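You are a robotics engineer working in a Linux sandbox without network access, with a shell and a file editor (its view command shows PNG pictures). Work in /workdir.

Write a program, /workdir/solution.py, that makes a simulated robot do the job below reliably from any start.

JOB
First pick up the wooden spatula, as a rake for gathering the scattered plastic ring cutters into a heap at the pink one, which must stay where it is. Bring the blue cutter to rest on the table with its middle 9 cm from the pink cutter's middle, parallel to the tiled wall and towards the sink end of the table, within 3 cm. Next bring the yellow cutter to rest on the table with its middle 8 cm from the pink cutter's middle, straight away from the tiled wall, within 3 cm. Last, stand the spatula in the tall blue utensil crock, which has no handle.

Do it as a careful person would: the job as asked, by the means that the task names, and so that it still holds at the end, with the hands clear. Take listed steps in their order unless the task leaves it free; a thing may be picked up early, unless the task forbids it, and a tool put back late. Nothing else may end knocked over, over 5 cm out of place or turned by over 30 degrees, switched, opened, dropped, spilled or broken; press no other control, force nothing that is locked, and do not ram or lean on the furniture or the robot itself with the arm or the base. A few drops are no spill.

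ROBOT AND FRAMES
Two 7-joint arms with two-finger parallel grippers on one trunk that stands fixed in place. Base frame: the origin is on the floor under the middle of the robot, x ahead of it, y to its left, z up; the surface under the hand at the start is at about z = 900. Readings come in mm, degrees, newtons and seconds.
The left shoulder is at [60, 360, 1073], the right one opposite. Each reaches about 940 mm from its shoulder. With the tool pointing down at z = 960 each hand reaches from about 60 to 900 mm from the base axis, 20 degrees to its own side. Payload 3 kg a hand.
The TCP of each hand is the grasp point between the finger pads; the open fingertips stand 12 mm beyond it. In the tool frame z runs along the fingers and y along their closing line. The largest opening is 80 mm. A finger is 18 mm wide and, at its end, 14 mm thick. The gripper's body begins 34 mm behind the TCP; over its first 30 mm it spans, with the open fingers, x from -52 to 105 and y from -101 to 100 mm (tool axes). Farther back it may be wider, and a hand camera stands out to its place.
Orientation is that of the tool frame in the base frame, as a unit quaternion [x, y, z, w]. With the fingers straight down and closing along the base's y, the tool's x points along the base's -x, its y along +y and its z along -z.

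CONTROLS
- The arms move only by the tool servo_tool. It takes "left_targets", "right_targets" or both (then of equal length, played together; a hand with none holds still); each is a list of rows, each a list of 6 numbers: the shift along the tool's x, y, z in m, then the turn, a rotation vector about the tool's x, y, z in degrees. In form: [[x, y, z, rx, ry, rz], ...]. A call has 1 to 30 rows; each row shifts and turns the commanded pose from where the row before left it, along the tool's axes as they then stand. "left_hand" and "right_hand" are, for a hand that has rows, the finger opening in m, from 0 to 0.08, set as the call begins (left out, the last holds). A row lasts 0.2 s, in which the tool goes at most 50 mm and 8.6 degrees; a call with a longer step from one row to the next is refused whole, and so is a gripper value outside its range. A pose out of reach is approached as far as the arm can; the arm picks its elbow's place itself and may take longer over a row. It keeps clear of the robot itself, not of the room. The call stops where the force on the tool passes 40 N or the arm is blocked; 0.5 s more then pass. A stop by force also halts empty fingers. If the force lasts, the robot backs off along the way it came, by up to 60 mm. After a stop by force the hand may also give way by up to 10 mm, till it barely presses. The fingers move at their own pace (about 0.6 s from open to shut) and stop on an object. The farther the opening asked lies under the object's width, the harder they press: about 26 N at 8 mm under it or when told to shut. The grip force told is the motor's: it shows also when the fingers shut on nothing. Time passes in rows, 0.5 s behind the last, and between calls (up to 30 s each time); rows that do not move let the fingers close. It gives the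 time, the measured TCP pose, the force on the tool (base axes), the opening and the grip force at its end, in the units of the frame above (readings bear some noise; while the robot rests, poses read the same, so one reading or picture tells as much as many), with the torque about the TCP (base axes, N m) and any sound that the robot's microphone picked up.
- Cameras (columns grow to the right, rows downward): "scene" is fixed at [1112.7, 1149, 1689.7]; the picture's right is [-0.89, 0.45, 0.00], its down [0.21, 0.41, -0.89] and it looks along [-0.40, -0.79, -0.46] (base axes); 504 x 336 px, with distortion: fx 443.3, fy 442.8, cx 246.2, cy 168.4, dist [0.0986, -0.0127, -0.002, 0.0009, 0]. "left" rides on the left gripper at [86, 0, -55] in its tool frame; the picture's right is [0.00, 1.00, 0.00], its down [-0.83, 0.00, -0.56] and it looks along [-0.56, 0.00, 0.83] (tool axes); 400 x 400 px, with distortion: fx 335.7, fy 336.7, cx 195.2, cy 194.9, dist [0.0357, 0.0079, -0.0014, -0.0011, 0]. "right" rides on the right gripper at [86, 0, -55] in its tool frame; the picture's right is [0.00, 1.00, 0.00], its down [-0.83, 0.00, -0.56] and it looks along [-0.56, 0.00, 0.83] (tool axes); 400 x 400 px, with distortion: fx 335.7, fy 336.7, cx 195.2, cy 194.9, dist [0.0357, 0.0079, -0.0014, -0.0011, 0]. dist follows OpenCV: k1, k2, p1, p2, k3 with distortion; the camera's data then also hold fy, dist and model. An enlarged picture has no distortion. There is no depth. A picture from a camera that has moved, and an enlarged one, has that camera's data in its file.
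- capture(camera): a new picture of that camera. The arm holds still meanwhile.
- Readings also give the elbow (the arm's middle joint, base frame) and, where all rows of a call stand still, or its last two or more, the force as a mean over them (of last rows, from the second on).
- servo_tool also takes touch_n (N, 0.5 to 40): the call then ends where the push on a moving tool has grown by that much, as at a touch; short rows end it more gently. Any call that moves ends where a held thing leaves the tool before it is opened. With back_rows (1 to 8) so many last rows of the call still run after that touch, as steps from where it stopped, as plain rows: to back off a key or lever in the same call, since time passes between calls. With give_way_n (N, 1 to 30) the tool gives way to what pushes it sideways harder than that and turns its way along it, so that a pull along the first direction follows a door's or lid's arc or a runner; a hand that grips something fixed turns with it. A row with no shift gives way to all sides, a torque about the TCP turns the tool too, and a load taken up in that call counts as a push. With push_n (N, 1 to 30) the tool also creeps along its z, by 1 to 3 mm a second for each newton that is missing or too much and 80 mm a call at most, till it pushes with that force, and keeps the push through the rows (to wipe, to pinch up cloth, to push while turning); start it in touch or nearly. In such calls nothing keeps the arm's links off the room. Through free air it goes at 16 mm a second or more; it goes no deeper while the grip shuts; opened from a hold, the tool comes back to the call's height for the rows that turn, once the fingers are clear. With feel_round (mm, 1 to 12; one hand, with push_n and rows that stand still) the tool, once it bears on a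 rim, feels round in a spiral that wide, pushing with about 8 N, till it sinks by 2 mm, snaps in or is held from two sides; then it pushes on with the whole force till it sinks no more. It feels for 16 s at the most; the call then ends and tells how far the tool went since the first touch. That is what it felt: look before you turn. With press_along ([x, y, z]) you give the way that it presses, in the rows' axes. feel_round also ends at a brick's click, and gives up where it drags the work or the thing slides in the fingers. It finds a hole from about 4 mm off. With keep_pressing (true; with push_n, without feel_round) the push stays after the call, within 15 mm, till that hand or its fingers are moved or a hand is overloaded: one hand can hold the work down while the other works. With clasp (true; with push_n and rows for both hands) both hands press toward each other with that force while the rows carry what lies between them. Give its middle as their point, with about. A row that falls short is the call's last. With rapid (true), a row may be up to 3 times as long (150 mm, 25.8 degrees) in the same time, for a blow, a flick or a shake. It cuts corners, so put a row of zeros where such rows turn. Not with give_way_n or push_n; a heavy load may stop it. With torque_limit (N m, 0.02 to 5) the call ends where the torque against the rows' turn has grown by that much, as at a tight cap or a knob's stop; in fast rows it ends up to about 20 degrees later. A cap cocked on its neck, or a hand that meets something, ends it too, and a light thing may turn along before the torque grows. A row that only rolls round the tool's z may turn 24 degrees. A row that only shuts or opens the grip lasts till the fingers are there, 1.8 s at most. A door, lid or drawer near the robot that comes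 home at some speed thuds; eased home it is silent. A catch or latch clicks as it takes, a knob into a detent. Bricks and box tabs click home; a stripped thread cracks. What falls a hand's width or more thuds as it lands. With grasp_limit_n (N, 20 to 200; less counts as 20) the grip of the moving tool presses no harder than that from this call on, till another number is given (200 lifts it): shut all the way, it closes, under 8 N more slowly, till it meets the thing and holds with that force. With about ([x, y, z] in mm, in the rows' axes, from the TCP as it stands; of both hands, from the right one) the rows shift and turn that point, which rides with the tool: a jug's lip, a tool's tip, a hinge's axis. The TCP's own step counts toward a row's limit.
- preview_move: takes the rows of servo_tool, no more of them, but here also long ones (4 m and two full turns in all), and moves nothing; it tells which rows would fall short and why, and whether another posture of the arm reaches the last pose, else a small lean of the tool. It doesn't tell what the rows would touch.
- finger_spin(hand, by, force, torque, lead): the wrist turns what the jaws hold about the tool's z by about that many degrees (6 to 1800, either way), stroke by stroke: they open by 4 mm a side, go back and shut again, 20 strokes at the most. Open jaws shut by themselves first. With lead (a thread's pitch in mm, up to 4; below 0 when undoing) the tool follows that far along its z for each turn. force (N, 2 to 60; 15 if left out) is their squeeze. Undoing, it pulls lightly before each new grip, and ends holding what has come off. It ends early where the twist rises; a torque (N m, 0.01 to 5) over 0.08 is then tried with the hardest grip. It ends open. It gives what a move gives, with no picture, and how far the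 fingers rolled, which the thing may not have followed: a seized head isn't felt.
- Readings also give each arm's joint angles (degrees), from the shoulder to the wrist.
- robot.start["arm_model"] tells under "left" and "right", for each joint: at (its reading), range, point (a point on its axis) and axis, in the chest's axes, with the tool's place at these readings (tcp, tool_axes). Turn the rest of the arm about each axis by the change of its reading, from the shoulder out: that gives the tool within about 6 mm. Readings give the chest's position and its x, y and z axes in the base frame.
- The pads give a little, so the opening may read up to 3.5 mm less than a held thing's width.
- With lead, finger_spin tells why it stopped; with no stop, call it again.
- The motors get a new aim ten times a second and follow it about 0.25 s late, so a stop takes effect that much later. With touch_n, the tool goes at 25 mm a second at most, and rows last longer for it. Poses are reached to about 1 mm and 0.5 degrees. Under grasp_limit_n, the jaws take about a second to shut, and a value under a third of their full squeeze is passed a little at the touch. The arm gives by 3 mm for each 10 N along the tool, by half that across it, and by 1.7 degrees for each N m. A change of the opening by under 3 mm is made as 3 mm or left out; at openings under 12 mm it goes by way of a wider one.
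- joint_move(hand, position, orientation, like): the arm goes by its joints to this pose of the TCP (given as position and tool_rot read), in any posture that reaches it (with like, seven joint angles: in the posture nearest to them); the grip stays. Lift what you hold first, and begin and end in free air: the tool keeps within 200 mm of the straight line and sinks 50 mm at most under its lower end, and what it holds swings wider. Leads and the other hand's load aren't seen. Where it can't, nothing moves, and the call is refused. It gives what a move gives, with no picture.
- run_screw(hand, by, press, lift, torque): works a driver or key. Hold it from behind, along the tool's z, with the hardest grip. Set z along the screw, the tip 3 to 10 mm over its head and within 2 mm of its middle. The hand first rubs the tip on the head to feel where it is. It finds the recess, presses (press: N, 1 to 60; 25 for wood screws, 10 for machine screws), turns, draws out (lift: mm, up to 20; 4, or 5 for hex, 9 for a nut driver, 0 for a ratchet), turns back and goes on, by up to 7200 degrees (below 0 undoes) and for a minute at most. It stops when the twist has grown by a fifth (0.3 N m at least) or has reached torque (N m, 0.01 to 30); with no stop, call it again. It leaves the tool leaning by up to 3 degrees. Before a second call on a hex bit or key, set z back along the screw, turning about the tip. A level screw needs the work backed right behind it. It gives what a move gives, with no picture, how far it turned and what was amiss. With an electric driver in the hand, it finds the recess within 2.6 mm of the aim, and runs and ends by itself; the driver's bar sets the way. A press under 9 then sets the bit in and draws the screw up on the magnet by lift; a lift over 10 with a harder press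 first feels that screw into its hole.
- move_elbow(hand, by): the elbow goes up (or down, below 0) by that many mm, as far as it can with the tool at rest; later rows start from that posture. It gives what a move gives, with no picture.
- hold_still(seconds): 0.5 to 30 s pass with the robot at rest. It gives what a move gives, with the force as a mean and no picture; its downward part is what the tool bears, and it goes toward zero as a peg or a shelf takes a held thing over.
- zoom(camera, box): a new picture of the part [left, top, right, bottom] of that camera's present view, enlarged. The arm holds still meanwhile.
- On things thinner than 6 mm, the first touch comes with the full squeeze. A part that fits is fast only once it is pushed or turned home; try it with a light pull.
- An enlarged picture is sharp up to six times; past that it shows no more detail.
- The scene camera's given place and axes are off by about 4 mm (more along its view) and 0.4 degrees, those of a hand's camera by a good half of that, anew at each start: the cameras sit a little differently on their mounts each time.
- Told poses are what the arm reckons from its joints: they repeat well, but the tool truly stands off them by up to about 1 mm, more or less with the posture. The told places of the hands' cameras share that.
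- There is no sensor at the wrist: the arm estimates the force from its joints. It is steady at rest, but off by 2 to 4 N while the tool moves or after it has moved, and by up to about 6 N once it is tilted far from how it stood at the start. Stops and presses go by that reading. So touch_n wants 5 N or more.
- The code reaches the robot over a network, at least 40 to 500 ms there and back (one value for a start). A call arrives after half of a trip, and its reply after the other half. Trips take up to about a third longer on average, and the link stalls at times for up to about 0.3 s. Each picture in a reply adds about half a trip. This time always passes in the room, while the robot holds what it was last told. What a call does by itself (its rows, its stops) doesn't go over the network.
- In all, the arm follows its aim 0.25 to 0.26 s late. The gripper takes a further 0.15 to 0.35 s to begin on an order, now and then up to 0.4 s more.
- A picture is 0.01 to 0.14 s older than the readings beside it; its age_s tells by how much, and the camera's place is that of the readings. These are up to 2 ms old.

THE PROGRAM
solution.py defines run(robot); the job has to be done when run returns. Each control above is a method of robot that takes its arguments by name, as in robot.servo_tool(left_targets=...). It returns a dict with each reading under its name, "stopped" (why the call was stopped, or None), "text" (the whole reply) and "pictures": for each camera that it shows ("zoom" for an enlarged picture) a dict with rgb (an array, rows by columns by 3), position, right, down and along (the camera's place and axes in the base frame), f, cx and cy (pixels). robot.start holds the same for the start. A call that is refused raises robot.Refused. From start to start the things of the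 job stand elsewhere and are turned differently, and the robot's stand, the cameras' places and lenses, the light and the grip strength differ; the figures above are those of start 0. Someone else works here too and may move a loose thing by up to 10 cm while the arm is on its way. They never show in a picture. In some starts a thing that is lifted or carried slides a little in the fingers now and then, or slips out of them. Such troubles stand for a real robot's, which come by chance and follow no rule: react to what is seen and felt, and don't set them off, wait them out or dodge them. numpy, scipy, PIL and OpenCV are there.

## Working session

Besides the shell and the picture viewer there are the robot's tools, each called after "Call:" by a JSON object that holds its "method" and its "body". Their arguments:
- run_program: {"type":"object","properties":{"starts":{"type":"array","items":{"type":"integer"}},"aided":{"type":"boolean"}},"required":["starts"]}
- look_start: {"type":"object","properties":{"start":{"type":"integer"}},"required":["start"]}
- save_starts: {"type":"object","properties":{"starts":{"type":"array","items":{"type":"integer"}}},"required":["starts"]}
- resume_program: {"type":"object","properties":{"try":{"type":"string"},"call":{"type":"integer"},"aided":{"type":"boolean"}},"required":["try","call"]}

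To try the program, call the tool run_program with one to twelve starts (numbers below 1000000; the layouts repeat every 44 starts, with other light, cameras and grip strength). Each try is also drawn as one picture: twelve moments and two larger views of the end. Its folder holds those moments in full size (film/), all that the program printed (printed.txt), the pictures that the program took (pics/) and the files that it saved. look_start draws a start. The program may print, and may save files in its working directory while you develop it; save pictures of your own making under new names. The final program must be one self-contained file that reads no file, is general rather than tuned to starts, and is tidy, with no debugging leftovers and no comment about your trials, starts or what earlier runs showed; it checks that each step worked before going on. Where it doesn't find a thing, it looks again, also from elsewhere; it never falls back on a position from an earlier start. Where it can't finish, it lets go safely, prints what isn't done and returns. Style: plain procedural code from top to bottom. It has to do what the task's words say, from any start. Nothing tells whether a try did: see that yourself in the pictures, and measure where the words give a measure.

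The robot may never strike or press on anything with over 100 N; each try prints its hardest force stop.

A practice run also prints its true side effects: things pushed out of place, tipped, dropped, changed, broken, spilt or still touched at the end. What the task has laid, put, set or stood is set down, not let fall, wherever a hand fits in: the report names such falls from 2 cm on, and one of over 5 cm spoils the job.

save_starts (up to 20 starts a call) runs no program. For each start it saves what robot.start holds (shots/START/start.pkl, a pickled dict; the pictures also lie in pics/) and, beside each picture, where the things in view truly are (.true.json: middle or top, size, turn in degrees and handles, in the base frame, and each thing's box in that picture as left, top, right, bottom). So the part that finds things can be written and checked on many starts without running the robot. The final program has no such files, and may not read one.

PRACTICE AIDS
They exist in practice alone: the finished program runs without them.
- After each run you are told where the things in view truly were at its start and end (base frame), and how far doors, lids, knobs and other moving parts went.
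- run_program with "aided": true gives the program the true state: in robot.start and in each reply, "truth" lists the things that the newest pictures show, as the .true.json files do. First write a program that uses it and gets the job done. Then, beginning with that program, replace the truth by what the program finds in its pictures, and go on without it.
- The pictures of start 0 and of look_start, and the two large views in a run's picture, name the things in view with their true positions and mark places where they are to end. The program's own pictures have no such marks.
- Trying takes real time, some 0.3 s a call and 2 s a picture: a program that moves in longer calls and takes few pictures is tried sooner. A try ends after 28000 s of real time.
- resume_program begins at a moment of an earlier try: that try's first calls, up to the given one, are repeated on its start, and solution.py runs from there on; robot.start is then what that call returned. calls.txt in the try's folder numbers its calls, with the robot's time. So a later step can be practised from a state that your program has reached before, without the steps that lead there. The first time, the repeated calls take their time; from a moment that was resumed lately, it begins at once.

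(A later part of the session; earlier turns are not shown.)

```bash
cd /workdir && cat src/e_job.py
```

```text
# ---------------------------------------------------------------- picking up and laying down

def grasp_poses(places, grips):
    """Hand poses that take lying spatulas with the given grips."""
    tip, axis, _ = lying(places)
    ahead = grips[:, 1] > 0
    heading = places[:, 2] + np.where(ahead, 180, 0)
    pitch = np.where(ahead, grips[:, 1] - 90 - places[:, 3], grips[:, 1] + 90 + places[:, 3])
    poses = np.c_[tip - grips[:, :1] * axis - 4 * direction(heading, pitch - 90), heading, pitch]
    fingertips = np.abs(direction(pitch)[:, :2]) @ (12, 9)
    poses[:, 2] = np.maximum(poses[:, 2], TABLE + fingertips - 2.5)
    return poses


def raised(poses, heights):
    return poses[..., None, :] + np.outer(heights, (0, 0, 1, 0, 0))


def pick_up(job, place):
    """Take the spatula by its handle, slanted and near the end if there is room for that."""
    grips = np.array([(reach, slant, 0) for reach in (243, 225, 205, 170, 135, 105, 85)
                      for slant in (50, 60, 75, 90, -90, -110, -130)], float)
    poses = grasp_poses(np.tile(place, (len(grips), 1)), grips)
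    grips, poses = grips[np.abs(poses[:, 4]) < 42], poses[np.abs(poses[:, 4]) < 42]
    costs = (BEST_GRIP[0] - grips[:, 0]) / 8 + np.abs(grips[:, 1] - BEST_GRIP[1]).clip(0, 50) / 3
    for hand in (job["taker"], OTHER[job["taker"]]):
        move = plan(job, hand, raised(poses, (110, 45, 0)), costs, [0, TABLE + 260])
        if move is not None:
            break
    else:
        raise GiveUp("neither hand can get at the spatula")

    tip, axis, _ = lying(place[None])
    job["grip"] = grips[move["choice"]]
    blade = [part[0] for part in held(move["route"][-1:] + (0, 0, 70, 0, 0), job["grip"])]
    make_way(job, OTHER[hand], [tip[0], tip[0] - 100 * axis[0], *spatula_points(blade)], move, blade)
    set_fingers(job, hand, 48)
    if not travel(job, hand, move, 2):
        return
    views = [capture(job, camera) for camera in OTHER]
    now = search(lambda trials: np.mean([lying_misfit(view, trials, 6.0) for view in views], 0), place, [8, 8, 2, 0.1])
    match = max(1 - lying_misfit(view, now[None], 4.0)[0] for view in views)
    TRACE.append(("hover", now - place, match))
    if match < 0.3 or level_distance(now, place) > 10 or abs(now[2] - place[2]) > 4:
        follow(job, hand, move["route"][2:3] + (0, 0, 100, 0, 0))
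        return

    grasp = move["route"][-1]
    follow(job, hand, grasp[None], step=5.0, touch_n=TOUCH)
    if hand_pose(job, hand)[2] < grasp[2] + 9:
        follow(job, hand, raised(hand_pose(job, hand), [0.8]))
        set_fingers(job, hand, 0)
    follow(job, hand, raised(hand_pose(job, hand), [75]), step=20.0)
    disturb(job, tip[0], tip[0] - LENGTH * axis[0], 5)
    if holds_something(job, hand):
        job["holder"], job["due"] = hand, set()
    else:
        set_fingers(job, hand, 80)


def in_the_way(job, hand, move):
    return ball_gap(*resting_balls(job, hand), *move["balls"]) < 15


def make_way(job, hand, points, move, blade):
    """Bring the free hand out of the way of a planned move, to where it can watch it."""
    aim_camera(job, hand, points, move, blade)
    if in_the_way(job, hand, move):
        park(job, hand)


def bare(job, points):
    """Which points some picture of the survey has shown as bare, dark counter."""
    seen = np.zeros(points.shape[:-1], bool)
    for view in job["survey"]:
        dark = (view["hsv"][..., 2] < 0.45) & (view["hsv"][..., 1] < 0.35)
        dark[len(dark) * 2 // 3:] = False
        seen |= sample(view, dark, points)[0] > 0.5
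    return seen


def lay_down(job, taker):
    """Lay the spatula on a free spot from which the taker can pick it up well; true if there is one."""
    hand, grip, counter = job["holder"], job["grip"], job["counter"]
    back, depth, yaw = (part.reshape(-1, 1) for part in np.meshgrid(np.arange(130, 800, 65), np.arange(110, 450, 65),
                                                                    np.arange(0, 360, 30)))
    middles = (counter["origin"] + (counter["end"] - back) * counter["sinkward"]
               + (counter["front"] - depth) * counter["away"])
    places = np.c_[middles[:, :2], yaw, 0 * yaw]
    outlines = spatula_outline(*lying(places))
    margins = counter_margin(counter, outlines).min(1)
    retake = grasp_poses(places, np.tile(BEST_GRIP, (len(places), 1)))
    free = ((margins > 25) & (bare(job, outlines).mean(1) > 0.9) & (clearance(job, outlines, 0) > 25)
            & (clearance(job, *posed_balls(retake)) > 15))
    places, retake = places[free], retake[free]
    if not len(places):
        return False

    joints, miss = plain_posture(job, taker, retake)
    costs = np.where(miss < 4, 12 * strain(job, taker, joints), 30) - np.minimum(margins[free], 100) / 40
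    poses = grasp_poses(places, np.tile(grip, (len(places), 1)))
    poses[:, 4] = poses[:, 4].clip(-41, 41)
    stops = raised(poses, (60, 30, 0))
    move = plan(job, hand, stops + tip_shift(stops, grip), costs, CARRY, grip)
    if move is None:
        return False
    make_way(job, OTHER[hand], [np.r_[places[move["choice"], :2], TABLE]], move, None)
    job["taker"] = taker
    if travel(job, hand, move, 2, grip):
        follow(job, hand, move["route"][-1:], grip, step=5.0, touch_n=TOUCH)
        if hand_pose(job, hand)[2] < poses[move["choice"], 2] + 20:
            set_fingers(job, hand, 48)
            job["holder"], job["spatula"] = None, places[move["choice"]]
            follow(job, hand, raised(hand_pose(job, hand), [120]))
            set_fingers(job, hand, 80)
    return True


# ---------------------------------------------------------------- raking

def goals(job):
    counter, pink = job["counter"], job["things"]["pink"]
    return {"pink": job["pink_home"], "blue": pink + 91 * counter["sinkward"], "yellow": pink + 82 * counter["away"]}


def next_ring(job):
    """The first cutter that is not yet where it belongs, or else one that is in its way, and where to take it."""
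    for ring, goal in goals(job).items():
        if level_distance(job["things"][ring], goal) <= (LEEWAY if ring in job["placed"] else CLOSE_ENOUGH):
            job["placed"].add(ring)
            continue
        job["placed"].discard(ring)
        for other in RINGS[RINGS.index(ring) + 1:]:
            room = SHAPE[ring][0] + SHAPE[other][0]
            if level_distance(job["things"][other], goal) < room + 5:
                return other, goal + (room + 45) * unit(job["things"][other] - goal)
        return ring, goal
    return None, None


def push_costs(job, ring, starts, ends):
    """What straight pushes of a cutter cost, in mm; endless where it or the blade behind it has no room."""
    radius = SHAPE[ring][0]
    heading = unit(ends - starts)
    behind, side = starts - (radius + STANDOFF) * heading, 28 * np.cross(UP, heading)
    costs = np.linalg.norm(ends - starts, axis=-1) + 110
    for name, foot in job["things"].items():
        if name != ring:
            touching = radius + SHAPE[name][0]
            gap = segment_distance(foot, starts, ends) - touching
            end_gap = np.minimum(level_distance(starts, foot), level_distance(ends, foot)) - touching
            costs += np.where(gap < np.minimum(10, end_gap - 1), np.inf, 6 * np.maximum(np.minimum(35, end_gap) - gap, 0))
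            costs += np.where(segment_distance(foot, behind - side, behind + side) < SHAPE[name][0] + 9, np.inf, 0)
    return costs


def ring_ways(job, ring, goal):
    """The best few places to push a cutter to next, on its way round the others, and what each costs extra."""
    here = job["things"][ring]
    spots = np.vstack([(centre + np.multiply.outer(distances, direction(np.arange(0, 360, 15)))).reshape(-1, 3)
                       for centre, distances in ((goal, (45, 90, 140, 200)), (here, (50, 100)))])
    roomy = (counter_margin(job["counter"], spots) > min(50, counter_margin(job["counter"], here)))
    spots = np.vstack([goal, spots[roomy & (clearance(job, spots[:, None] + 17 * UP, SHAPE[ring][0], ring) > 25)]])
    costs = push_costs(job, ring, spots[:, None], spots)
    to_go = np.r_[0, np.full(len(spots) - 1, np.inf)]
    for _ in range(4):
        to_go = np.minimum(to_go, (costs + to_go).min(1))
    totals = push_costs(job, ring, here, spots) + to_go
    totals[1:] += np.where(level_distance(spots[1:], here) < 30, np.inf, 0)
    if not job["bias"].any():
        totals[to_go > totals.min() - 15] = np.inf
    ways = []
    for index in np.argsort(totals):
        if totals[index] < totals.min() + 260 and all(abs(wrap(azimuth(spots[index] - here) - azimuth(way - here))) > 11
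                                                      for way, _ in ways):
            ways.append((spots[index], totals[index] - totals.min()))
    return ways[:12]


def plan_push(job, ring, goal):
    """One stroke of the blade: with its tip or a face leading, or sweeping with a side edge."""
    here, radius, slant = job["things"][ring], SHAPE[ring][0], job["grip"][1]
    stops, costs = [], []
    for way, extra in ring_ways(job, ring, goal):
        length, ahead = level_distance(way, here), unit(way - here)
        if level_distance(way, goal) < 1 and length > 55:
            length -= 25
        length /= np.ceil(length / STROKE)
        bearing = azimuth(ahead)
        holds = [(bearing + turn, sign * trail, -(radius + 2 + 27 * np.tan(np.radians(max(-trail, 0)))) * ahead,
                  max(-trail, 0) / 10)
                 for turn, sign in ((0, 1), (180, -1)) for trail in (-28, -18, 0, 18, 33, 48, 62)]
        holds += [(bearing + turn, lean, np.sign(lean) * 22 * direction(bearing + turn) - (radius + 28) * ahead, 1.5)
                  for turn in (90, -90) for lean in (-60, 60)]
        for heading, lean, contact, awkward in holds:
            if -45 < lean + slant < 85 and abs(lean + slant) < 85:
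                start = here + contact - STANDOFF * ahead
                tips = start + HOVER * UP, start + SKIM * UP, here + contact + length * ahead + SKIM * UP
                stops.append([np.r_[tip, heading, lean + slant] for tip in tips])
                costs.append(extra / 18 + awkward)
    return plan(job, job["holder"], np.array(stops), np.array(costs), CARRY, job["grip"], ring) if stops else None


def tip_pose(job):
    pose = hand_pose(job, job["holder"])
    return pose + tip_shift(pose, job["grip"])


def approach(job, move, name, points, stops):
    """Set both hands for a planned move on a thing; true only if nothing had to move and the thing was just seen."""
    hand, grip = job["holder"], job["grip"]
    seen, job["due"] = name in job["due"], {name}
    if move["swing"] is None and not in_the_way(job, OTHER[hand], move):
        return seen
    start = move["route"][-2]
    blade = held(start - tip_shift(start, grip), grip)
    make_way(job, OTHER[hand], spatula_points(blade) + points, move, blade)
    if move["swing"] is not None and holds_something(job, hand):
        travel(job, hand, move, stops, grip)
    return False


def rake(job, ring, goal):
    """Bring the blade behind a cutter or, once it has been seen there, push; false if there is no way."""
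    hand, grip, foot = job["holder"], job["grip"], job["things"][ring]
    move = plan_push(job, ring, goal)
    if move is None:
        return False
    hover, start, end = move["route"][-3:]
    stroke = end[:3] - start[:3]
    if not approach(job, move, ring, [foot + 25 * UP, foot + stroke + 25 * UP, end[:3] + 40 * UP], 1):
        return True

    sliding = np.linspace(tip_pose(job), start, 5)
    if sliding[0, 2] > TABLE + 22 or clearance(job, *posed_balls(sliding - tip_shift(sliding, grip), grip))[1:].min() < 2:
        if not follow(job, hand, np.array([np.r_[sliding[0, :2], hover[2], sliding[0, 3:]], hover]), grip):
            job["failed"][hand].append(hover)
            return True
        if not follow(job, hand, start[None], grip, step=5.0, touch_n=TOUCH):
            if not holds_something(job, hand):
                return True
            start[2] = end[2] = tip_pose(job)[2] + 4
            if start[2] > TABLE + 24:
                job["failed"][hand].append(hover)
                follow(job, hand, hover[None], grip)
                return True
    disturb(job, start, end, 2)
    job["doubts"][ring] = np.inf
    if not follow(job, hand, np.array([start, end, end - np.r_[14 * unit(stroke), 0, 0]]), grip, step=14.0):
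        job["failed"][hand].append(hover)
    return True


# ---------------------------------------------------------------- the crock

def plan_insertion(job):
    """Up to the crock's rim, over its mouth, and down to its floor while the spatula straightens."""
    grip, crock = job["grip"], job["things"]["crock"]
    height = SHAPE["crock"][1]
    heading, lean, swing = (part.ravel() for part in np.meshgrid(np.arange(0, 360, 15.0),
                                                                 (-20, -13, -5, 5, 13, 20), (1, 1.8)))
    mouth = crock + (height + 30) * UP
    beside = (tip_pose(job)[:3] - crock) * (1, 1, 0)
    beside = mouth + unit(beside) * np.clip(2 * (np.linalg.norm(beside) - 40), 0, 115)
    foot = crock + height / 2 * np.tan(np.radians(lean))[:, None] * direction(heading) + 2 * UP
    stops = np.stack([np.c_[np.broadcast_to(tip, foot.shape), heading, grip[1] + tilt]
                      for tip, tilt in ((beside, swing * lean), (mouth, swing * lean), (foot, lean))], 1)
    room = clearance(job, *posed_balls(stops[:, 2] - tip_shift(stops[:, 2], grip)))
    sight = azimuth(crock - job["arms"][OTHER[job["holder"]]]["shoulder"])
    costs = (np.abs(lean * np.sign(grip[1]) + 13) / 12 + 3 * (swing - 1)
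             - 2.5 * np.abs(np.sin(np.radians(2 * (heading - sight)))))
    costs[(room < 10) | (np.abs(stops[:, 1, 4]) > 105)] = np.inf
    return plan(job, job["holder"], stops, costs, CARRY, grip, "crock")


def stand_in_crock(job):
    """Bring the blade over the crock or, once it has been seen there, set it down inside; false if there is no way."""
    hand, grip, crock = job["holder"], job["grip"], job["things"]["crock"]
    height = SHAPE["crock"][1]
    move = plan_insertion(job)
    if move is None:
        return False
    hover, bottom = move["route"][-2:]
    if not approach(job, move, "crock", [crock + 30 * UP, crock + height * UP], 2):
        return True
    if level_distance(tip_pose(job), hover) > 40 or tip_pose(job)[2] < TABLE + height + 10:
        travel(job, hand, move, 2, grip)
        return True

    if follow(job, hand, hover[None], grip):
        follow(job, hand, bottom[None], grip, step=5.0, touch_n=TOUCH)
    if not holds_something(job, hand):
        return True
    note_things(job, [capture(job, OTHER[hand])])
    if tip_pose(job)[2] > TABLE + 35 or level_distance(tip_pose(job), job["things"]["crock"]) > SHAPE["crock"][0]:
        follow(job, hand, hover[None], grip, step=20.0)
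        return True
    follow(job, hand, raised(hand_pose(job, hand), [1.5]))
    set_fingers(job, hand, 55)
    job["holder"], job["spatula"] = None, crock
    pose = hand_pose(job, hand)
    clear = pose - np.r_[100 * tool_frames(pose)[:, 2], 0, 0]
    follow(job, hand, np.array([clear]), step=12.0)
    follow(job, hand, raised(clear, [110]))
    set_fingers(job, hand, 80)
    stands_in_crock(job)
    return True


# ---------------------------------------------------------------- the job

def recover(job):
    """The spatula has left the fingers: take the hand up and away, and see what the fall has done."""
    hand = job["holder"]
    tip, axis, _ = held(hand_pose(job, hand), job["grip"])
    job["spatula"] = tip - 130 * unit(axis * (1, 1, 0))
    job["holder"], job["near_pink"] = None, True
    job["doubts"].update(dict.fromkeys(RINGS, np.inf))
    set_fingers(job, hand, 80)
    pose = hand_pose(job, hand)
    follow(job, hand, raised(pose, [max(TABLE + 380 - pose[2], 30)]))
    if level_distance(tip, job["things"]["crock"]) > 150 or not stands_in_crock(job):
        for ring in RINGS:
            look_for(job, ring)


def first_hand(job):
    """The hand on the crock's side, unless a cutter lies too far from it."""
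    hand = nearer_hand(job, job["things"]["crock"])
    farthest = max(RINGS, key=lambda ring: level_distance(job["things"][ring], job["arms"][hand]["shoulder"]))
    if level_distance(job["things"][farthest], job["arms"][hand]["shoulder"]) > RAKE_RANGE:
        return nearer_hand(job, job["things"][farthest])
    return hand


def work(job):
    """Look, do the next small thing that is needed, and look again, until the spatula stands in the crock."""
    survey(job)
    job["taker"], job["pink_home"] = first_hand(job), job["things"]["pink"]
    idle, to_go, dead_ends = 0, 0.0, 0
    for _ in range(MOST_STEPS):
        if "handle" in job["things"]:
            return

        # When the cutters get no further, all plans lean towards another heading for a while.
        before, to_go = to_go, sum(level_distance(job["things"][ring], goal) for ring, goal in goals(job).items())
        idle = 0 if abs(to_go - before) > 10 else idle + 1
        if idle == 0:
            job["failed"] = {hand: stops[-1:] for hand, stops in job["failed"].items()}
        if idle % 8 == 0:
            job["bias"] = min(idle / 4, 6) * direction(RANDOM.uniform(0, 360))

        if job["holder"] is None:
            pick_up(job, look_for_spatula(job))
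            continue
        sure = holds_something(job, job["holder"]) and watch(job)
        if not holds_something(job, job["holder"]):
            recover(job)
            continue
        ring, goal = next_ring(job)
        if ring is None and job["due"] not in (set(RINGS), {"crock"}):
            job["due"] = set(RINGS)
            continue
        if sure and abs(job["grip"][2]) < 35 and (rake(job, ring, goal) if ring else stand_in_crock(job)):
            continue
        dead_ends = dead_ends + 1 if idle > 2 else 1
        taker = nearer_hand(job, job["things"][ring or "crock"])
        if not lay_down(job, OTHER[taker] if dead_ends % 3 == 0 else taker):
            raise GiveUp("there is no way on with this grip, and no room to lay the spatula down")
    raise GiveUp("too many steps were needed")


def let_go(job):
    """Put down the spatula if a hand still has it: on a free spot, or else where it is."""
    hand = job["holder"]
    for _ in range(3):
        if job["holder"] is not None and holds_something(job, hand):
            lay_down(job, hand)
    if job["holder"] is not None:
        if holds_something(job, hand):
            follow(job, hand, raised(hand_pose(job, hand), [TABLE - tip_pose(job)[2]]), step=5.0, touch_n=TOUCH)
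        set_fingers(job, hand, 80)
        job["holder"] = None
        follow(job, hand, raised(hand_pose(job, hand), [120]))


def report(job):
    """Print what is done and what is not."""
    if job["pink_home"] is None:
        print("Not done: the cutters are not gathered.")
    else:
        for ring, goal in goals(job).items():
            off = level_distance(job["things"][ring], goal)
            print(f"{'Done' if off <= 30 else 'Not done'}: the {ring} cutter is {off:.0f} mm from its place.")
    print("Done: the spatula stands in the crock." if "handle" in job["things"]
          else "Not done: the spatula does not stand in the crock.")


def run(robot):
    arms = {hand: {key: np.array(value, float) for key, value in robot.start["arm_model"][hand].items()}
            for hand in OTHER}
    for arm in arms.values():
        arm["axis"], arm["shoulder"] = unit(arm["axis"]), arm["point"][1] + robot.start["chest position"]
    job = {"robot": robot, "reading": robot.start, "arms": arms, "shifts": {}, "counter": None, "survey": [],
           "things": {}, "doubts": dict.fromkeys(ROUND, np.inf), "due": set(), "placed": {"pink"},
           "pink_home": None, "near_pink": False, "spatula": None, "taker": None, "holder": None, "grip": None,
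           "failed": {hand: [] for hand in OTHER}, "bias": np.zeros(3)}
    try:
        work(job)
        for ring in RINGS:
            look_for(job, ring)
    except (GiveUp, robot.Refused) as trouble:
        print(f"Stopped: {trouble}.")
        let_go(job)
    for hand in OTHER:
        park(job, hand)
    report(job)
```

```bash
cd /workdir && cat src/b_see.py; cat src/z_debug.py; cat dev/build.py dev/ed.py dev/sum.py dev/tl.py; ls; ls tries 2>/dev/null | tail
```

```text
# ---------------------------------------------------------------- pictures

def develop(picture, camera, shift=(0, 0)):
    """The picture with its colours balanced on the dark, neutral counter."""
    image = cv2.GaussianBlur(picture["rgb"].astype(np.float32), (0, 0), 0.7) / 255
    patches = cv2.blur(image, (5, 5))[::4, ::4].reshape(-1, 3)
    low, high = patches.min(1), patches.max(1)
    grey = patches[(low > 0.07) & (high < 0.5) & (low > 0.6 * high)]
    if len(grey) > 100:
        image /= np.median(grey / grey.mean(1, keepdims=True), 0)
    view = {key: np.array(picture[key], float) for key in ("position", "right", "down", "along")}
    view["camera"] = camera
    view["lens"] = np.array([[picture["f"], 0, picture["cx"] + shift[0]],
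                             [0, picture.get("fy", picture["f"]), picture["cy"] + shift[1]], [0, 0, 1]])
    view["dist"] = np.array(picture.get("dist", np.zeros(5)), float)
    view["hsv"] = cv2.cvtColor(image, cv2.COLOR_RGB2HSV)
    view["blobs"] = {}
    return view


def rays(view, pixels):
    flat = cv2.undistortPoints(np.array(pixels, float).reshape(-1, 1, 2), view["lens"], view["dist"])[:, 0]
    return unit(flat[:, :1] * view["right"] + flat[:, 1:] * view["down"] + view["along"])


def on_level(view, pixels, z):
    lines = rays(view, pixels)
    return view["position"] + lines * (z - view["position"][2]) / np.minimum(lines[:, 2:], -0.02)


def project(view, points):
    """The pixels at which points appear, and the mm per pixel there."""
    offset = points - view["position"]
    depth = np.maximum(offset @ view["along"], 1.0)
    flat = np.clip(np.stack([offset @ view["right"], offset @ view["down"]], -1) / depth[..., None], -2, 2)
    square = (flat * flat).sum(-1, keepdims=True)
    flat *= np.maximum(1 + view["dist"][0] * square + view["dist"][1] * square ** 2, 0.8)
    return flat * view["lens"].diagonal()[:2] + view["lens"][:2, 2], depth / view["lens"][0, 0]


def sample(view, image, points):
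    """An image's values at a table of points (NaN outside the picture), and the mm per pixel there."""
    pixels, scale = project(view, points)
    return cv2.remap(image.astype(np.float32), pixels.astype(np.float32), None, cv2.INTER_LINEAR,
                     borderValue=np.nan), scale


def blobs(view, colour):
    """The pixels of each patch of a colour, and everywhere the distance to the edge of the patches."""
    if colour not in view["blobs"]:
        hue, saturation, value = cv2.split(view["hsv"])
        least_hue, most_hue, least_saturation, most_saturation = COLOUR[colour]
        mask = ((hue > least_hue) & (hue < most_hue) & (saturation > least_saturation)
                & (saturation < most_saturation))
        chroma = saturation * value * mask
        mask &= (chroma > 0.07) & (chroma > 0.35 * cv2.dilate(chroma, np.ones((3, 3))))
        count, labels = cv2.connectedComponents(cv2.dilate(mask.astype(np.uint8), np.ones((7, 7))))
        labels *= mask
        sizes = np.bincount(labels.ravel(), minlength=count)
        largest = [label for label in 1 + np.argsort(-sizes[1:])[:4] if sizes[label] >= 25]
        patches = [np.argwhere(labels == label)[:, ::-1] for label in largest]
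        solid = np.isin(labels, largest).astype(np.uint8)
        if colour in RINGS:
            for patch in patches:
                cv2.fillConvexPoly(solid, cv2.convexHull(patch.astype(np.int32)), 1)
        outside, inside = (cv2.distanceTransform(part, cv2.DIST_L2, 3) for part in (1 - solid, solid))
        view["blobs"][colour] = patches, np.minimum(np.where(solid, 0.5 - inside, outside - 0.5), 400)
    return view["blobs"][colour]


def misfit(view, colour, outlines, tolerance):
    """For each outline point: 0 on the edge of a patch of the colour, up to 1 far from it or unseen."""
    pixels, scale = sample(view, blobs(view, colour)[1], outlines)
    error = np.square(pixels * scale / np.hypot(tolerance, scale))
    return np.nan_to_num(error / (1 + error), nan=1.0)


def round_outline(view, name, near):
    """The outline of the coloured part of a round thing that stands near a place, from its foot."""
    radius, height = SHAPE[name]
    towards = azimuth(view["position"] - near)
    spread = np.degrees(np.arccos(min(radius / level_distance(view["position"], near), 1.0)))
    front, back = np.linspace(-spread, spread, 2 + int(spread / 8)), np.linspace(spread, 360 - spread, 14)
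    sides = [radius * direction(towards + side) + share * height * UP
             for side in (-spread, spread) for share in np.linspace(0, 1, 2 + int(height / 20))[1:-1]]
    if name == "crock":
        foot, rim = radius * direction(towards + front) + 4 * UP, radius * direction(towards + front) - 3 * UP
    else:
        foot, rim = radius * direction(towards + front), (radius - 1.5) * direction(towards + back)
    return np.vstack([foot, rim + height * UP, sides])


def find_round(views, name, counter=None):
    """The foot of a cutter or of the crock from the view that shows it best, or None, and how far off it may be."""
    radius, height = SHAPE[name]
    best, best_doubt = None, np.inf
    for view in views:
        for patch in blobs(view, name)[0]:
            spots = on_level(view, patch[::1 + len(patch) // 200], TABLE + height / 2)
            foot = spots.mean(0) - height / 2 * UP
            scale = project(view, foot)[1]
            if (not radius < np.ptp(spots, axis=0).max() < 4 * (radius + height) or np.hypot(*foot[:2]) > 1400
                    or len(patch) * scale ** 2 < 0.4 * radius * height
                    or counter is not None and counter_margin(counter, foot) < -90):
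                continue

            def cost(trials):
                return misfit(view, name, outline + np.pad(trials, ((0, 0), (0, 1)))[:, None], tolerance).mean(1)

            for tolerance, spread, rounds in ((radius / 5, radius / 2, 6), (2 + radius / 25, 3.0, 4)):
                outline = round_outline(view, name, foot) + TABLE * UP
                foot[:2] = search(cost, foot[:2], [spread] * 2, rounds, count=70)
            match = 1 - cost(foot[None, :2])[0]
            sight = view["position"] - foot
            doubt = 0.011 * sight @ sight / sight[2] + 40 * max(0.75 - match, 0)
            TRACE.append(("round", name, foot, match, view))
            if match > 0.52 and doubt < best_doubt:
                best, best_doubt = foot, doubt
    return best, best_doubt


def camera_shifts(views, counter):
    """The pixel shift of each hand's camera that makes its sightings of the round things agree."""
    hands = list(OTHER)
    sightings = [(view, index, find_round([view], name, counter)[0])
                 for view in views for index, name in enumerate(ROUND)]
    sightings = [sighting for sighting in sightings if sighting[2] is not None]
    guess = np.zeros((2 + len(ROUND), 2))
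    for _, index, foot in sightings:
        guess[2 + index] = foot[:2]

    def errors(values):
        values = values.reshape(-1, 2)
        gaps = [project(view, np.r_[values[2 + index], TABLE])[0] - project(view, foot)[0]
                + values[hands.index(view["camera"])] for view, index, foot in sightings]
        return np.vstack([*gaps, 0.25 * values[:2]]).ravel()

    return dict(zip(hands, least_squares(errors, guess.ravel(), loss="soft_l1").x.reshape(-1, 2)))


def spatula_outline(tip, axis, across):
    """Outline points for spatulas whose axes point from the handle to the tip."""
    return tip[:, None] - OUTLINE[:, :1] * axis[:, None] + OUTLINE[:, 1:] * across[:, None]


def lying(places):
    """Tip, axis and cross direction of spatulas at (x, y, yaw, tilt) with the lower end on the counter."""
    axis = direction(places[:, 2], places[:, 3])
    middle = np.c_[places[:, :2], TABLE + 6 + LENGTH / 2 * np.abs(axis[:, 2])]
    return middle + LENGTH / 2 * axis, axis, direction(places[:, 2] + 90)


def lying_misfit(view, places, tolerance):
    return misfit(view, "wood", spatula_outline(*lying(places)), tolerance).mean(1)


def find_spatula(views, things):
    """Where the spatula lies, as (x, y, yaw, tilt), and whether the views are enough to be sure of its tilt."""
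    def fit(views, start, tolerance, tilt_spread):
        return search(lambda trials: np.mean([lying_misfit(view, trials, tolerance) for view in views], 0)
                      + 0.004 * np.abs(trials[:, 3]), start, [8, 8, 3, tilt_spread], rounds=9)

    found = []
    for view in views:
        fits = []
        for patch in blobs(view, "wood")[0][:2]:
            spots = on_level(view, patch[::1 + len(patch) // 300], TABLE + 6)[:, :2]
            middle = spots.mean(0)
            line = np.linalg.svd(spots - middle, full_matrices=False)[2][0]
            along = (spots - middle) @ line
            if not 100 < np.ptp(along) < 450 or np.hypot(*middle) > 1200:
                continue
            for shift in (along.max() - LENGTH / 2, along.min() + LENGTH / 2):
                for yaw in (azimuth(line), azimuth(-line)):
                    place = fit([view], [*(middle + shift * line), yaw, 0], 5.0, 4)
                    fits.append((1 - lying_misfit(view, place[None], 3.0)[0], place, view))
        found += [best for best in sorted(fits, key=lambda entry: -entry[0])[:1] if best[0] > 0.58]
    if not found:
        return None, False
    place = max(found, key=lambda entry: entry[0])[1]
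    agreeing = [view for _, other, view in found
                if level_distance(place, other) < 80 and abs(wrap(place[2] - other[2])) < 30]
    ends = place[:2] + np.outer((-LENGTH / 2, LENGTH / 2), direction(place[2])[:2])
    if any(segment_distance(foot[:2], *ends) < SHAPE[name][0] + 35 for name, foot in things.items()):
        return fit(agreeing, place, 6.0, 6), len(agreeing) > 1
    return fit(agreeing, place * (1, 1, 1, 0), 6.0, 0), True


def find_wall(views):
    """The level direction away from the tiled wall, from the straight edges and grout lines in view."""
    starts, ends = [], []
    for view in views:
        grey = cv2.createCLAHE(4.0, (4, 4)).apply(cv2.convertScaleAbs(view["hsv"][..., 2], alpha=240))
        lines = cv2.createLineSegmentDetector().detect(grey)[0]
        lines = np.zeros((1, 4)) if lines is None else lines[:, 0]
        starts.append(rays(view, lines[:, :2]))
        ends.append(rays(view, lines[:, 2:]))
    starts, ends = np.vstack(starts), np.vstack(ends)
    lengths = np.linalg.norm(ends - starts, axis=1)
    starts, ends, lengths = starts[lengths > 0.04], ends[lengths > 0.04], lengths[lengths > 0.04]
    middles, normals = unit(starts + ends), unit(np.cross(starts, ends))
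    turns = np.arange(0, 360, 0.5)
    expected = unit(np.cross(middles[:, None], direction(turns)))
    skew = np.degrees(np.linalg.norm(np.cross(expected, normals[:, None]), axis=-1))
    votes = lengths[:, None] * np.exp(-np.square(skew / 1.5))
    square = turns[np.argmax(votes.sum(0).reshape(4, -1).sum(0))]
    choices = square + 90 * np.arange(4)
    tiles = [votes[(middles[:, 2] > -0.5) & (middles @ direction(away) < -0.4), int((away + 90) % 360 * 2)].sum()
             for away in choices]
    TRACE.append(("wall", square, np.round(tiles, 2)))
    return direction(choices[np.argmax(tiles)])


def find_counter(views, origin, away):
    """The counter's axes, and how far its dark top reaches from a place on it to the end and to the front."""
    sinkward = np.cross(UP, away)
    steps = np.arange(0, 900, 4.0)

    def edge(outward, sideways, offsets):
        points = origin + steps[:, None, None] * outward + offsets[:, None] * sideways
        pale = np.array([sample(view, (view["hsv"][..., 2] > 0.42) & (view["hsv"][..., 1] < 0.3), points)[0]
                         for view in views])
        share = np.nansum(pale, (0, 2)) / np.maximum(np.isfinite(pale).sum((0, 2)), 1)
        rise = np.convolve(share, np.r_[np.ones(8), -np.ones(8)] / 8, "same")
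        rise[:10] = 0
        TRACE.append(("edge", rise.max()))
        return steps[np.argmax(rise)] if rise.max() > 0.35 else None

    front = edge(away, sinkward, np.arange(-300, 160, 10.0))
    end = None if front is None else edge(sinkward, away, front - np.arange(30, 300, 10.0))
    return None if end is None else {"origin": origin, "sinkward": sinkward, "away": away, "end": end, "front": front}


def counter_depth(counter, points):
    return counter["front"] - (points - counter["origin"]) @ counter["away"]


def counter_margin(counter, points):
    """How far points lie inside the free strip of the counter."""
    depth = counter_depth(counter, points)
    to_end = counter["end"] - (points - counter["origin"]) @ counter["sinkward"]
    return np.minimum(np.minimum(depth, FREE_DEPTH - depth), to_end)


def find_grip(view, pose, grip):
    """How the spatula now sits in the fingers of a hand that the view shows, or None.

    What the view shows badly, such as the end of a blade seen edge on, is kept near its old value.
    """
    tip, axis, across = held(pose, grip)
    line = unit(tip - view["position"])
    blind = np.maximum(1 - np.abs([line @ np.cross(axis, across), line @ across, 1]) / 0.35, 0)
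    weights = (0.001, 0.001, 0.002) + blind * (0.02, 0.01, 0)

    def errors(trials, tolerance):
        return misfit(view, "wood", spatula_outline(*held(pose, trials)), tolerance)

    def cost(trials, tolerance):
        return errors(trials, tolerance).mean(1) + np.abs(trials - grip) @ weights

    slides, swings = np.meshgrid(np.arange(-60, 61, 6.0), np.arange(-40, 41, 2.0))
    trials = grip + np.c_[slides.ravel(), swings.ravel(), np.zeros(slides.size)]
    best = search(lambda trials: cost(trials, 4.0), trials[np.argmin(cost(trials, 8.0))], [6, 2, 8], 7, 80)
    match = 1 - errors(best[None], 4.0)[0]
    TRACE.append(("grip", best, match[OUTLINE[:, 0] < 80].mean(), match.mean()))
    return best if match[OUTLINE[:, 0] < 80].mean() > 0.58 and match.mean() > 0.45 else None


def wood_in_crock(view, crock):
    """Whether the view shows a handle that comes out of the crock's mouth."""
    pixels = np.vstack([np.zeros((1, 2)), *blobs(view, "wood")[0]])
    radius, height = SHAPE["crock"]
    in_mouth = level_distance(on_level(view, pixels, TABLE + height), crock) < radius - 8
    return in_mouth.sum() * project(view, crock + height * UP)[1] ** 2 > 80


# ---- debugging harness
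import builtins, time, traceback, pickle
np.set_printoptions(precision=0, suppress=True, linewidth=220)
LOG = open('log.txt', 'w'); JOB = {}; WHY = []; GRIPS = []; LAST = {}; TRUTH = {}; ROUNDS = []; SEEN = []
def log(*a):
    j = JOB.get('j'); builtins.print(f"{j['reading']['clock']:6.1f}" if j else '', *a, file=LOG, flush=True)
def _wrap(name, show):
    f = globals()[name]
    def g(*a, **k):
        if a and isinstance(a[0], dict) and 'robot' in a[0]: JOB['j'] = a[0]
        t = time.process_time(); show(None, a, k, None)
        r = f(*a, **k); show(time.process_time() - t, a, k, r); return r
    globals()[name] = g
def _enter(name, text=lambda a: ''):
    _wrap(name, lambda t, a, k, r: log('==', name, text(a)) if t is None else None)
def _after(name, text):
    _wrap(name, lambda t, a, k, r: None if t is None else log('  ', name, f'{t:.2f}s', text(a, k, r)))
for n in ('survey', 'stands_in_crock', 'recover', 'look_for_spatula', 'stand_in_crock', 'let_go'): _enter(n)
_enter('look_for', lambda a: a[1]); _enter('lay_down', lambda a: a[1]); _enter('pick_up', lambda a: a[1]); _enter('park', lambda a: a[1])
_enter('rake', lambda a: f"{a[1]} at {a[0]['things'][a[1]][:2]} off {level_distance(a[0]['things'][a[1]], a[2]):.0f} pink {a[0]['things']['pink'][:2]}")
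def _fol(a, k, r):
    j, h = a[0], a[1]; R = j['reading']
    return f"{h} {'ok' if r else 'FAIL'} to {np.array(a[2])[-1]} at {hand_pose(j, h)} q {np.array(R[h + '_joint angles'])} F {np.array(R[h + '_contact_force'])} w {R[h + '_gripper_width']} {'touch' if 'touch_n' in k else ''} {(R['stopped'] or '')[:70]} {R.get('heard') or ''}"
_after('follow', _fol)
_after('swing', lambda a, k, r: _fol((a[0], a[1], hand_pose(a[0], a[1])[None]), k, r) + f' dq {np.array(a[0]["reading"][a[1] + "_joint angles"]) - a[2]}')
_after('plan', lambda a, k, r: f"{a[1]} n={len(a[2])} " + ('NONE' if r is None else f"#{r['choice']} cost {r['cost']:.1f} {'near' if r['swing'] is None else 'swing'} lvl {r['route'][1, 2]:.0f} end {r['route'][-1]} q {LAST['q'][-1]}") + f" why {[[int(v) for v in x] for x in WHY[:3]]}{WHY.clear() or ''}")
_after('camera_shifts', lambda a, k, r: {h: np.round(v, 1).tolist() for h, v in r.items()})
_after('find_counter', lambda a, k, r: r and f"away {azimuth(r['away']):.1f} end {r['end']} front {r['front']} origin {r['origin']}")
_after('find_spatula', lambda a, k, r: f"{len(a[0])} views {r}")
_after('wood_in_crock', lambda a, k, r: r)
_after('note_things', lambda a, k, r: ' '.join(f"{n}{'' if n in r else '?'}{a[0]['things'][n][:2]}~{a[0]['doubts'][n]:.0f}" + (f"e{level_distance(a[0]['things'][n], np.array(TRUTH[NAMES[n]]['centre'])):.0f}" if NAMES[n] in TRUTH else '') for n in ROUND if n in a[0]['things'] and (n in r or NAMES[n] in TRUTH)))
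NAMES = dict(pink='large dough cutter', blue='round dough cutter', yellow='small dough cutter', crock='utensil crock')
def _round(a, k, r):
    T = TRUTH.get(NAMES[a[1]]); x = [x for x in ROUNDS if x[2] is r[0]]; ROUNDS.clear()
    if T and x and len(a[0]) == 1 and JOB['j']['shifts']:
        s = a[0][0]['position'] - r[0]; SEEN.append((JOB['j']['reading']['clock'], a[1], *(r[0] - T['centre'])[:2], r[1], x[0][3], np.linalg.norm(s), s[2]))
_wrap('find_round', lambda t, a, k, r: None if t is None else _round(a, k, r))
def _grip(a, k, r):
    t = [x for x in TRACE if x[0] == 'grip'][-1]; s = f"{'ok' if r is not None else 'NONE'} {t[1]} blade {t[2]:.2f} all {t[3]:.2f}"
    T = TRUTH.get('wooden spatula')
    GRIPS.append(dict(LAST, lens=a[0]['lens'].copy(), pose=a[1], prior=a[2], fit=t[1:], truth=T, things=dict(JOB['j']['things']), clock=JOB['j']['reading']['clock']))
    if T and r is not None:
        tip, axis, _ = held(a[1], r); s += f" centre err {tip - axis * LENGTH / 2 - T['centre']}"
    return s
_after('find_grip', _grip)
class _Trace(list):
    def append(s, x):
        if x[0] in ('hover', 'wall', 'edge', 'drift'): log('   trace', *x)
        if x[0] == 'grip': s[:] = [x]
        if x[0] == 'round': ROUNDS.append(x)
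        if x[0] == 'q': LAST['q'] = x[1]
        if x[0] == 'why': WHY.append(x[1:])
TRACE = _Trace()
class _Robot:
    def __init__(s, r): s.r = r; s.start = r.start; s.Refused = r.Refused; s.n = 0
    def __getattr__(s, name):
        def call(**k):
            s.n += 1
            try: r = getattr(s.r, name)(**k)
            except s.Refused as e: log('   REFUSED', name, str(e)[:200]); raise
            if name == 'capture':
                p = r['pictures'][k['camera']]; LAST.update(camera=k['camera'], pic={**p, 'rgb': cv2.imencode('.png', p['rgb'])[1]})
                log('   capture', k['camera'], 'call', s.n); TRUTH.clear(); TRUTH.update({t['name']: t for t in r.get('truth') or []})
            return r
        return call
_run = run
def run(robot):
    try: _run(_Robot(robot))
    except Exception: log(traceback.format_exc()); builtins.print(traceback.format_exc()[-600:])
    pickle.dump(GRIPS, open('grips.pkl', 'wb')); pickle.dump(SEEN, open('seen.pkl', 'wb'))
    builtins.print('clock', JOB['j']['reading']['clock'])
import sys,glob
final=len(sys.argv)>1
s=''.join(open(f).read() for f in sorted(glob.glob('/workdir/src/[a-y]_*.py')))
if final:
    s=s.replace('''        if fits:
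            TRACE.append(("spatula", *max(fits, key=lambda fit: fit[0])))
''','')
    s=''.join(l for l in s.splitlines(True) if 'TRACE' not in l)
else: s+=open('/workdir/src/z_debug.py').read()
compile(s,'solution.py','exec'); open('/workdir/solution.py','w').write(s); print(len(s.splitlines()),'lines')
def sub(f,old,new):
    p='/workdir/src/'+f; s=open(p).read(); assert s.count(old)==1,(f,s.count(old),old[:60]); open(p,'w').write(s.replace(old,new))
def func(f,name,new):
    import re
    p='/workdir/src/'+f; s=open(p).read(); m=re.search(r'^def '+name+r'\(.*?(?=^def |^# -----|\Z)',s,re.S|re.M); assert m,name
    open(p,'w').write(s[:m.start()]+(new.strip('\n')+'\n\n\n' if new.strip() else '')+s[m.end():])
import sys,glob,re,numpy as np
for d in sorted(glob.glob(f'/workdir/runs/{sys.argv[1]}_start*'),key=lambda s:int(s.split('start')[1])):
    L=open(d+'/log.txt').read(); lines=L.splitlines()
    c=lambda s:L.count(s)
    errs=[np.abs(np.array(m.split(),float)).max() for m in re.findall(r'centre err \[(.*?)\]',L)]
    carry=0;t0=None
    for l in lines:
        try: t=float(l[:6])
        except: continue
        if 'find_grip' in l and t0 is None: t0=t
        if t0 is not None and ('== recover' in l or '== stands_in' in l or '== look_for_spatula' in l or '== let_go' in l): carry+=t-t0; t0=None
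    print(d.split('/')[-1],'t',lines[-1][:6],f'carry {carry:.0f}','picks',c('== pick_up'),'lay',c('== lay_down'),'drop',c('left the tool'),'rec',c('== recover'),'rake',c('== rake'),'crock',c('== stand_in'),'gripNONE',len(re.findall('find_grip.*NONE',L)),'planNONE',len(re.findall(' plan .*NONE',L)),'FAIL',len([l for l in lines if 'FAIL' in l and 'touch' not in l and 'left the tool' not in l]),'err',np.percentile(errs,[50,100]).round() if errs else '', 'TB' if 'Traceback' in L else '')
import sys,re
# compact timeline: tl.py run t0 t1
d='/workdir/runs/'+sys.argv[1]; t0=float(sys.argv[2]) if len(sys.argv)>2 else 0; t1=float(sys.argv[3]) if len(sys.argv)>3 else 1e9
out=[]
def sq(s): return re.sub(r'\s+',' ',s).replace('[ ','[').replace('.]',']').replace('. ',' ')
for l in open(d+'/log.txt'):
    try: t=float(l[:6])
    except: continue
    if not t0<=t<=t1: continue
    s=sq(l[6:].strip())
    if s.startswith('=='): out.append(f"\n{t:.0f} "+s[3:].split(' pink')[0].strip())
    elif s.startswith('find_grip'): m=re.match(r'find_grip \S+ (\S+) (\[.*?\])',s); out.append(('G' if m[1]=='ok' else 'G!')+m[2])
    elif s.startswith('plan'):
        w=s.split()
        out.append(f"P{w[2][0]}NONE" if 'NONE' in s else f"P{w[2][0]}{float(w[6]):.0f}")
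    elif s.startswith(('follow','swing')):
        w=s.split(); m=re.search(r' to (\[.*?\])',s)
        out.append((w[2][0].upper() if w[0]=='follow' else '~'+w[2][0])+m[1]+('' if w[3]=='ok' else 'DROP' if 'left the tool' in s else 'touch' if 'changed by' in s else 'FORCE' if 'limit' in s else 'FAIL'))
    elif s.startswith('find_spatula') and 'None' not in s: out.append('S'+re.search(r'\[.*?\]',s)[0])
    elif s.startswith('REFUSED'): out.append(s[:60])
print(' '.join(out))
dev
pics
runs
shots
solution.py
src
src_v1
src_v2
start0
```

```bash
cd /workdir && ls dev && cat dev/off.py && sed -n 1,60p dev/t_job.py && grep -h "swing " runs/019_start*/log.txt | grep dq | head -5 && grep -h -A1 "trace drift" runs/019_start19/log.txt | head -8
```

```text
build.py
col2.py
colors.py
data.py
ed.py
ev.py
geo.py
kin.py
layouts.pkl
lib0.py
m.png
m1.png
m2.png
mont.py
off.py
outline.py
ov0.png
ov10.png
overview.py
sum.py
t_bias.py
t_crock.py
t_drop.py
t_grip.py
t_grip2.py
t_job.py
t_job2.py
t_line.py
t_plan.py
t_refuse.py
t_see.py
tl.py
"""offline harness: load sources, build a job for a layout and a posture"""
import glob,pickle,numpy as np
G={'TRACE':[]}
exec(''.join(open(f).read() for f in sorted(glob.glob('/workdir/src/[a-y]_*.py'))),G)
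globals().update(G)
np.set_printoptions(precision=0,suppress=True,linewidth=200)
LAY=pickle.load(open('/workdir/dev/layouts.pkl','rb'))
def make_job(n):
    st=pickle.load(open(f'/workdir/shots/{n}/start.pkl','rb')); L=LAY[n]
    arms={h:{k:np.array(v,float) for k,v in st['arm_model'][h].items()} for h in OTHER}
    for a in arms.values(): a['axis']=unit(a['axis']); a['shoulder']=a['point'][1]+st['chest position']
    u=np.r_[L['u'][:2],0]; v=np.r_[L['v'][:2],0]
    counter=dict(origin=np.r_[L['table'][:2],900.],sinkward=u,away=v,end=295.,front=585.)
    job=dict(reading=dict(st),arms=arms,shifts={},counter=counter,things={k:np.r_[L[k][:2],900.] for k in ROUND},doubts=dict.fromkeys(ROUND,0.),holder=None,grip=None,spatula=None,placed={'pink'},due=set(),failed={'left':[],'right':[]},bias=np.zeros(3))
    job['pink_home']=job['things']['pink']
    return job
def set_joints(job,hand,q):
    p,f,_,_=arm_chain(job,hand,np.array([q],float)); R=job['reading']
    R[hand+'_joint angles']=list(q); R[hand+'_position']=p[0].tolist(); R[hand+'_tool_rot']=Rotation.from_matrix(f[0]).as_quat().tolist()
"""kinematic dry run of the whole job with ideal perception"""
import sys,time; sys.path.insert(0,'/workdir/dev')
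from t_plan import *
import t_plan
S={}; rng=np.random.default_rng(1)
def risk(job,h): return fall_risk(job,resting_balls(job,h)[0])[0] if job['holder']==h else 0
def note(job,x): S['rC' if job['due']=={'crock'} else 'rR']+=10*x
def fol(job,hand,route,grip=None,step=44.,**k):
    r0=risk(job,hand); p0=hand_pose(job,hand); ok=goto(job,hand,route,grip); dt=0.7+np.linalg.norm(hand_pose(job,hand)[:3]-p0[:3])/(min(step,44)*5)
    S['t']+=dt; S['carry']+=dt*(job['holder'] is not None); S['fail']+=not ok
    note(job,(r0+risk(job,hand))/2*dt)
    if step==14.0:
        ring=next(iter(job['due'])); d=route[1,:3]-route[0,:3]; L=np.linalg.norm(d)
        job['things'][ring]=job['things'][ring]+unit(d)*(L-STANDOFF)+np.r_[rng.normal(0,L/20,2),0]; S['push']+=1
    return ok
def sw(job,h,q):
    dt=0.8+np.abs(q-job['reading'][h+'_joint angles']).max()/42; S['t']+=dt; S['carry']+=dt*(job['holder'] is not None); S['swing']+=1
    if job['holder']==h: note(job,dt*fall_risk(job,body_balls(job,h,np.linspace(job['reading'][h+'_joint angles'],q,9),job['grip'])[0]).mean())
    set_joints(job,h,q)
    g=ball_gap(*resting_balls(job,'left'),*resting_balls(job,'right'))[0]; S['gap']=min(S['gap'],g); return True
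G['follow']=fol; G['swing']=sw; G['survey']=lambda j:None; G['watch']=lambda j:True; G['capture']=lambda j,c:None; G['note_things']=lambda j,v,t=0:set(ROUND); G['wood_in_crock']=lambda v,c:True; G['capture']=lambda j,c:{'position':np.zeros(3)}
G['set_fingers']=lambda j,h,o:None; G['search']=lambda c,p,*a,**k:p; G['lying_misfit']=lambda *a:np.zeros(1); G['bare']=lambda j,p:np.ones(p.shape[:-1],bool)
def lfs(job):
    if len(job['spatula'])==3: return None
    aim_camera(job,nearer_hand(job,job['spatula']),np.r_[job['spatula'][:2],TABLE]+130*direction(np.arange(0,360,90))); S['pick']+=1; return job['spatula']
G['look_for_spatula']=lfs
def dry(n,jit=0):
    job=make_job(n); L=LAY[n]; S.update(rR=0,rC=0,t=0,carry=0,fail=0,push=0,swing=0,pick=0,gap=999)
    job['spatula']=np.array([*L['spat'][:2],L['syaw']+jit*rng.uniform(0,360),0.]); job['near_pink']=False
    set_joints(job,'left',[0,-25,0,100,0,100,0]); set_joints(job,'right',[0,-25,0,100,0,100,0]); t=time.time()
    try: G['work'](job); r='ok'
    except GiveUp as e: r=str(e)
    print(n,r,{k:round(v) for k,v in S.items()},f'{time.time()-t:.0f}s',flush=True)
if __name__=='__main__':
    import os
    G['RAKE_RANGE']=float(os.environ.get('FIRST',865))
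    for n in map(int,sys.argv[1:]): dry(n)
  15.5    swing 0.01s left ok to [ 560.  -26. 1142.  -89.   11.] at [ 560.  -26. 1142.  -89.   11.] q [ 25.   9.  11.  98.   8.  66. -56.] F [-0.  0.  0.] w 80.0    dq [-10.   0.  11.  -0.  -2.   0.   1.]
  20.6    swing 0.01s left ok to [ 536. -182. 1119.   37.   -5.] at [ 536. -182. 1119.   37.   -5.] q [47. 33.  1. 64.  5. 83. 84.] F [0. 1. 1.] w 80.0    dq [-1. -0.  1.  0. -0. -0.  0.]
  24.6    swing 0.01s left ok to [ 367.    5. 1165.  -40.   24.] at [ 367.    5. 1165.  -40.   24.] q [ 50. -29.   0. 141.  -6.  44.  14.] F [-0.  0. -0.] w 80.0    dq [-0. -0.  0.  0. -0. -0.  0.]
  29.4    swing 0.01s left ok to [ 480.  380. 1349.    0.   -0.] at [ 480.  380. 1349.    0.   -0.] q [ 28. -22. -22.  98.  -8. 102.   5.] F [-0.  0. -0.] w 80.0    dq [ 31.  -2. -22.   0.  -8.   1.   8.]
  36.0    swing 0.01s right ok to [ 651. -165. 1132. -183.    4.] at [ 651. -165. 1132. -183.    4.] q [  16.   14.    3.   91.    1.   79. -159.] F [-0.  4. -2.] w 80.0    dq [-2. -0.  3.  0. -1. -0.  0.]
  13.3    trace drift [ 2.  0. -2. -1.  2.  0. -1.]
  13.3    swing 0.01s left ok to [ 839.  381. 1156.    8.   18.] at [ 839.  381. 1156.    8.   18.] q [ 0. 33. -2. 65. -0. 65.  6.] F [0. 2. 0.] w 80.0    dq [ 2.  0. -2. -1.  2.  0. -1.]
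--
  16.6    trace drift [-11.   0.  13.   0.  -4.  -0.   2.]
  16.6    swing 0.01s left ok to [ 635.   18. 1133.  -35.    6.] at [ 635.   18. 1133.  -35.    6.] q [20. 16. 13. 90. -4. 68. -2.] F [ 0.  2. -0.] w 80.0    dq [-11.   0.  13.   0.  -4.  -0.   2.]
--
  19.3    trace drift [-12.   1.  16.  -0.  -6.  -1.   3.]
  20.2    swing 0.01s left ok to [ 735.  269. 1172.  -93.   28.] at [ 735.  269. 1172.  -93.   28.] q [-12.  24.  16.  75.  22.  83. -93.] F [ 1.  2. -1.] w 80.0    dq [-12.   1.  15.  -0.  -6.  -1.   3.]
```

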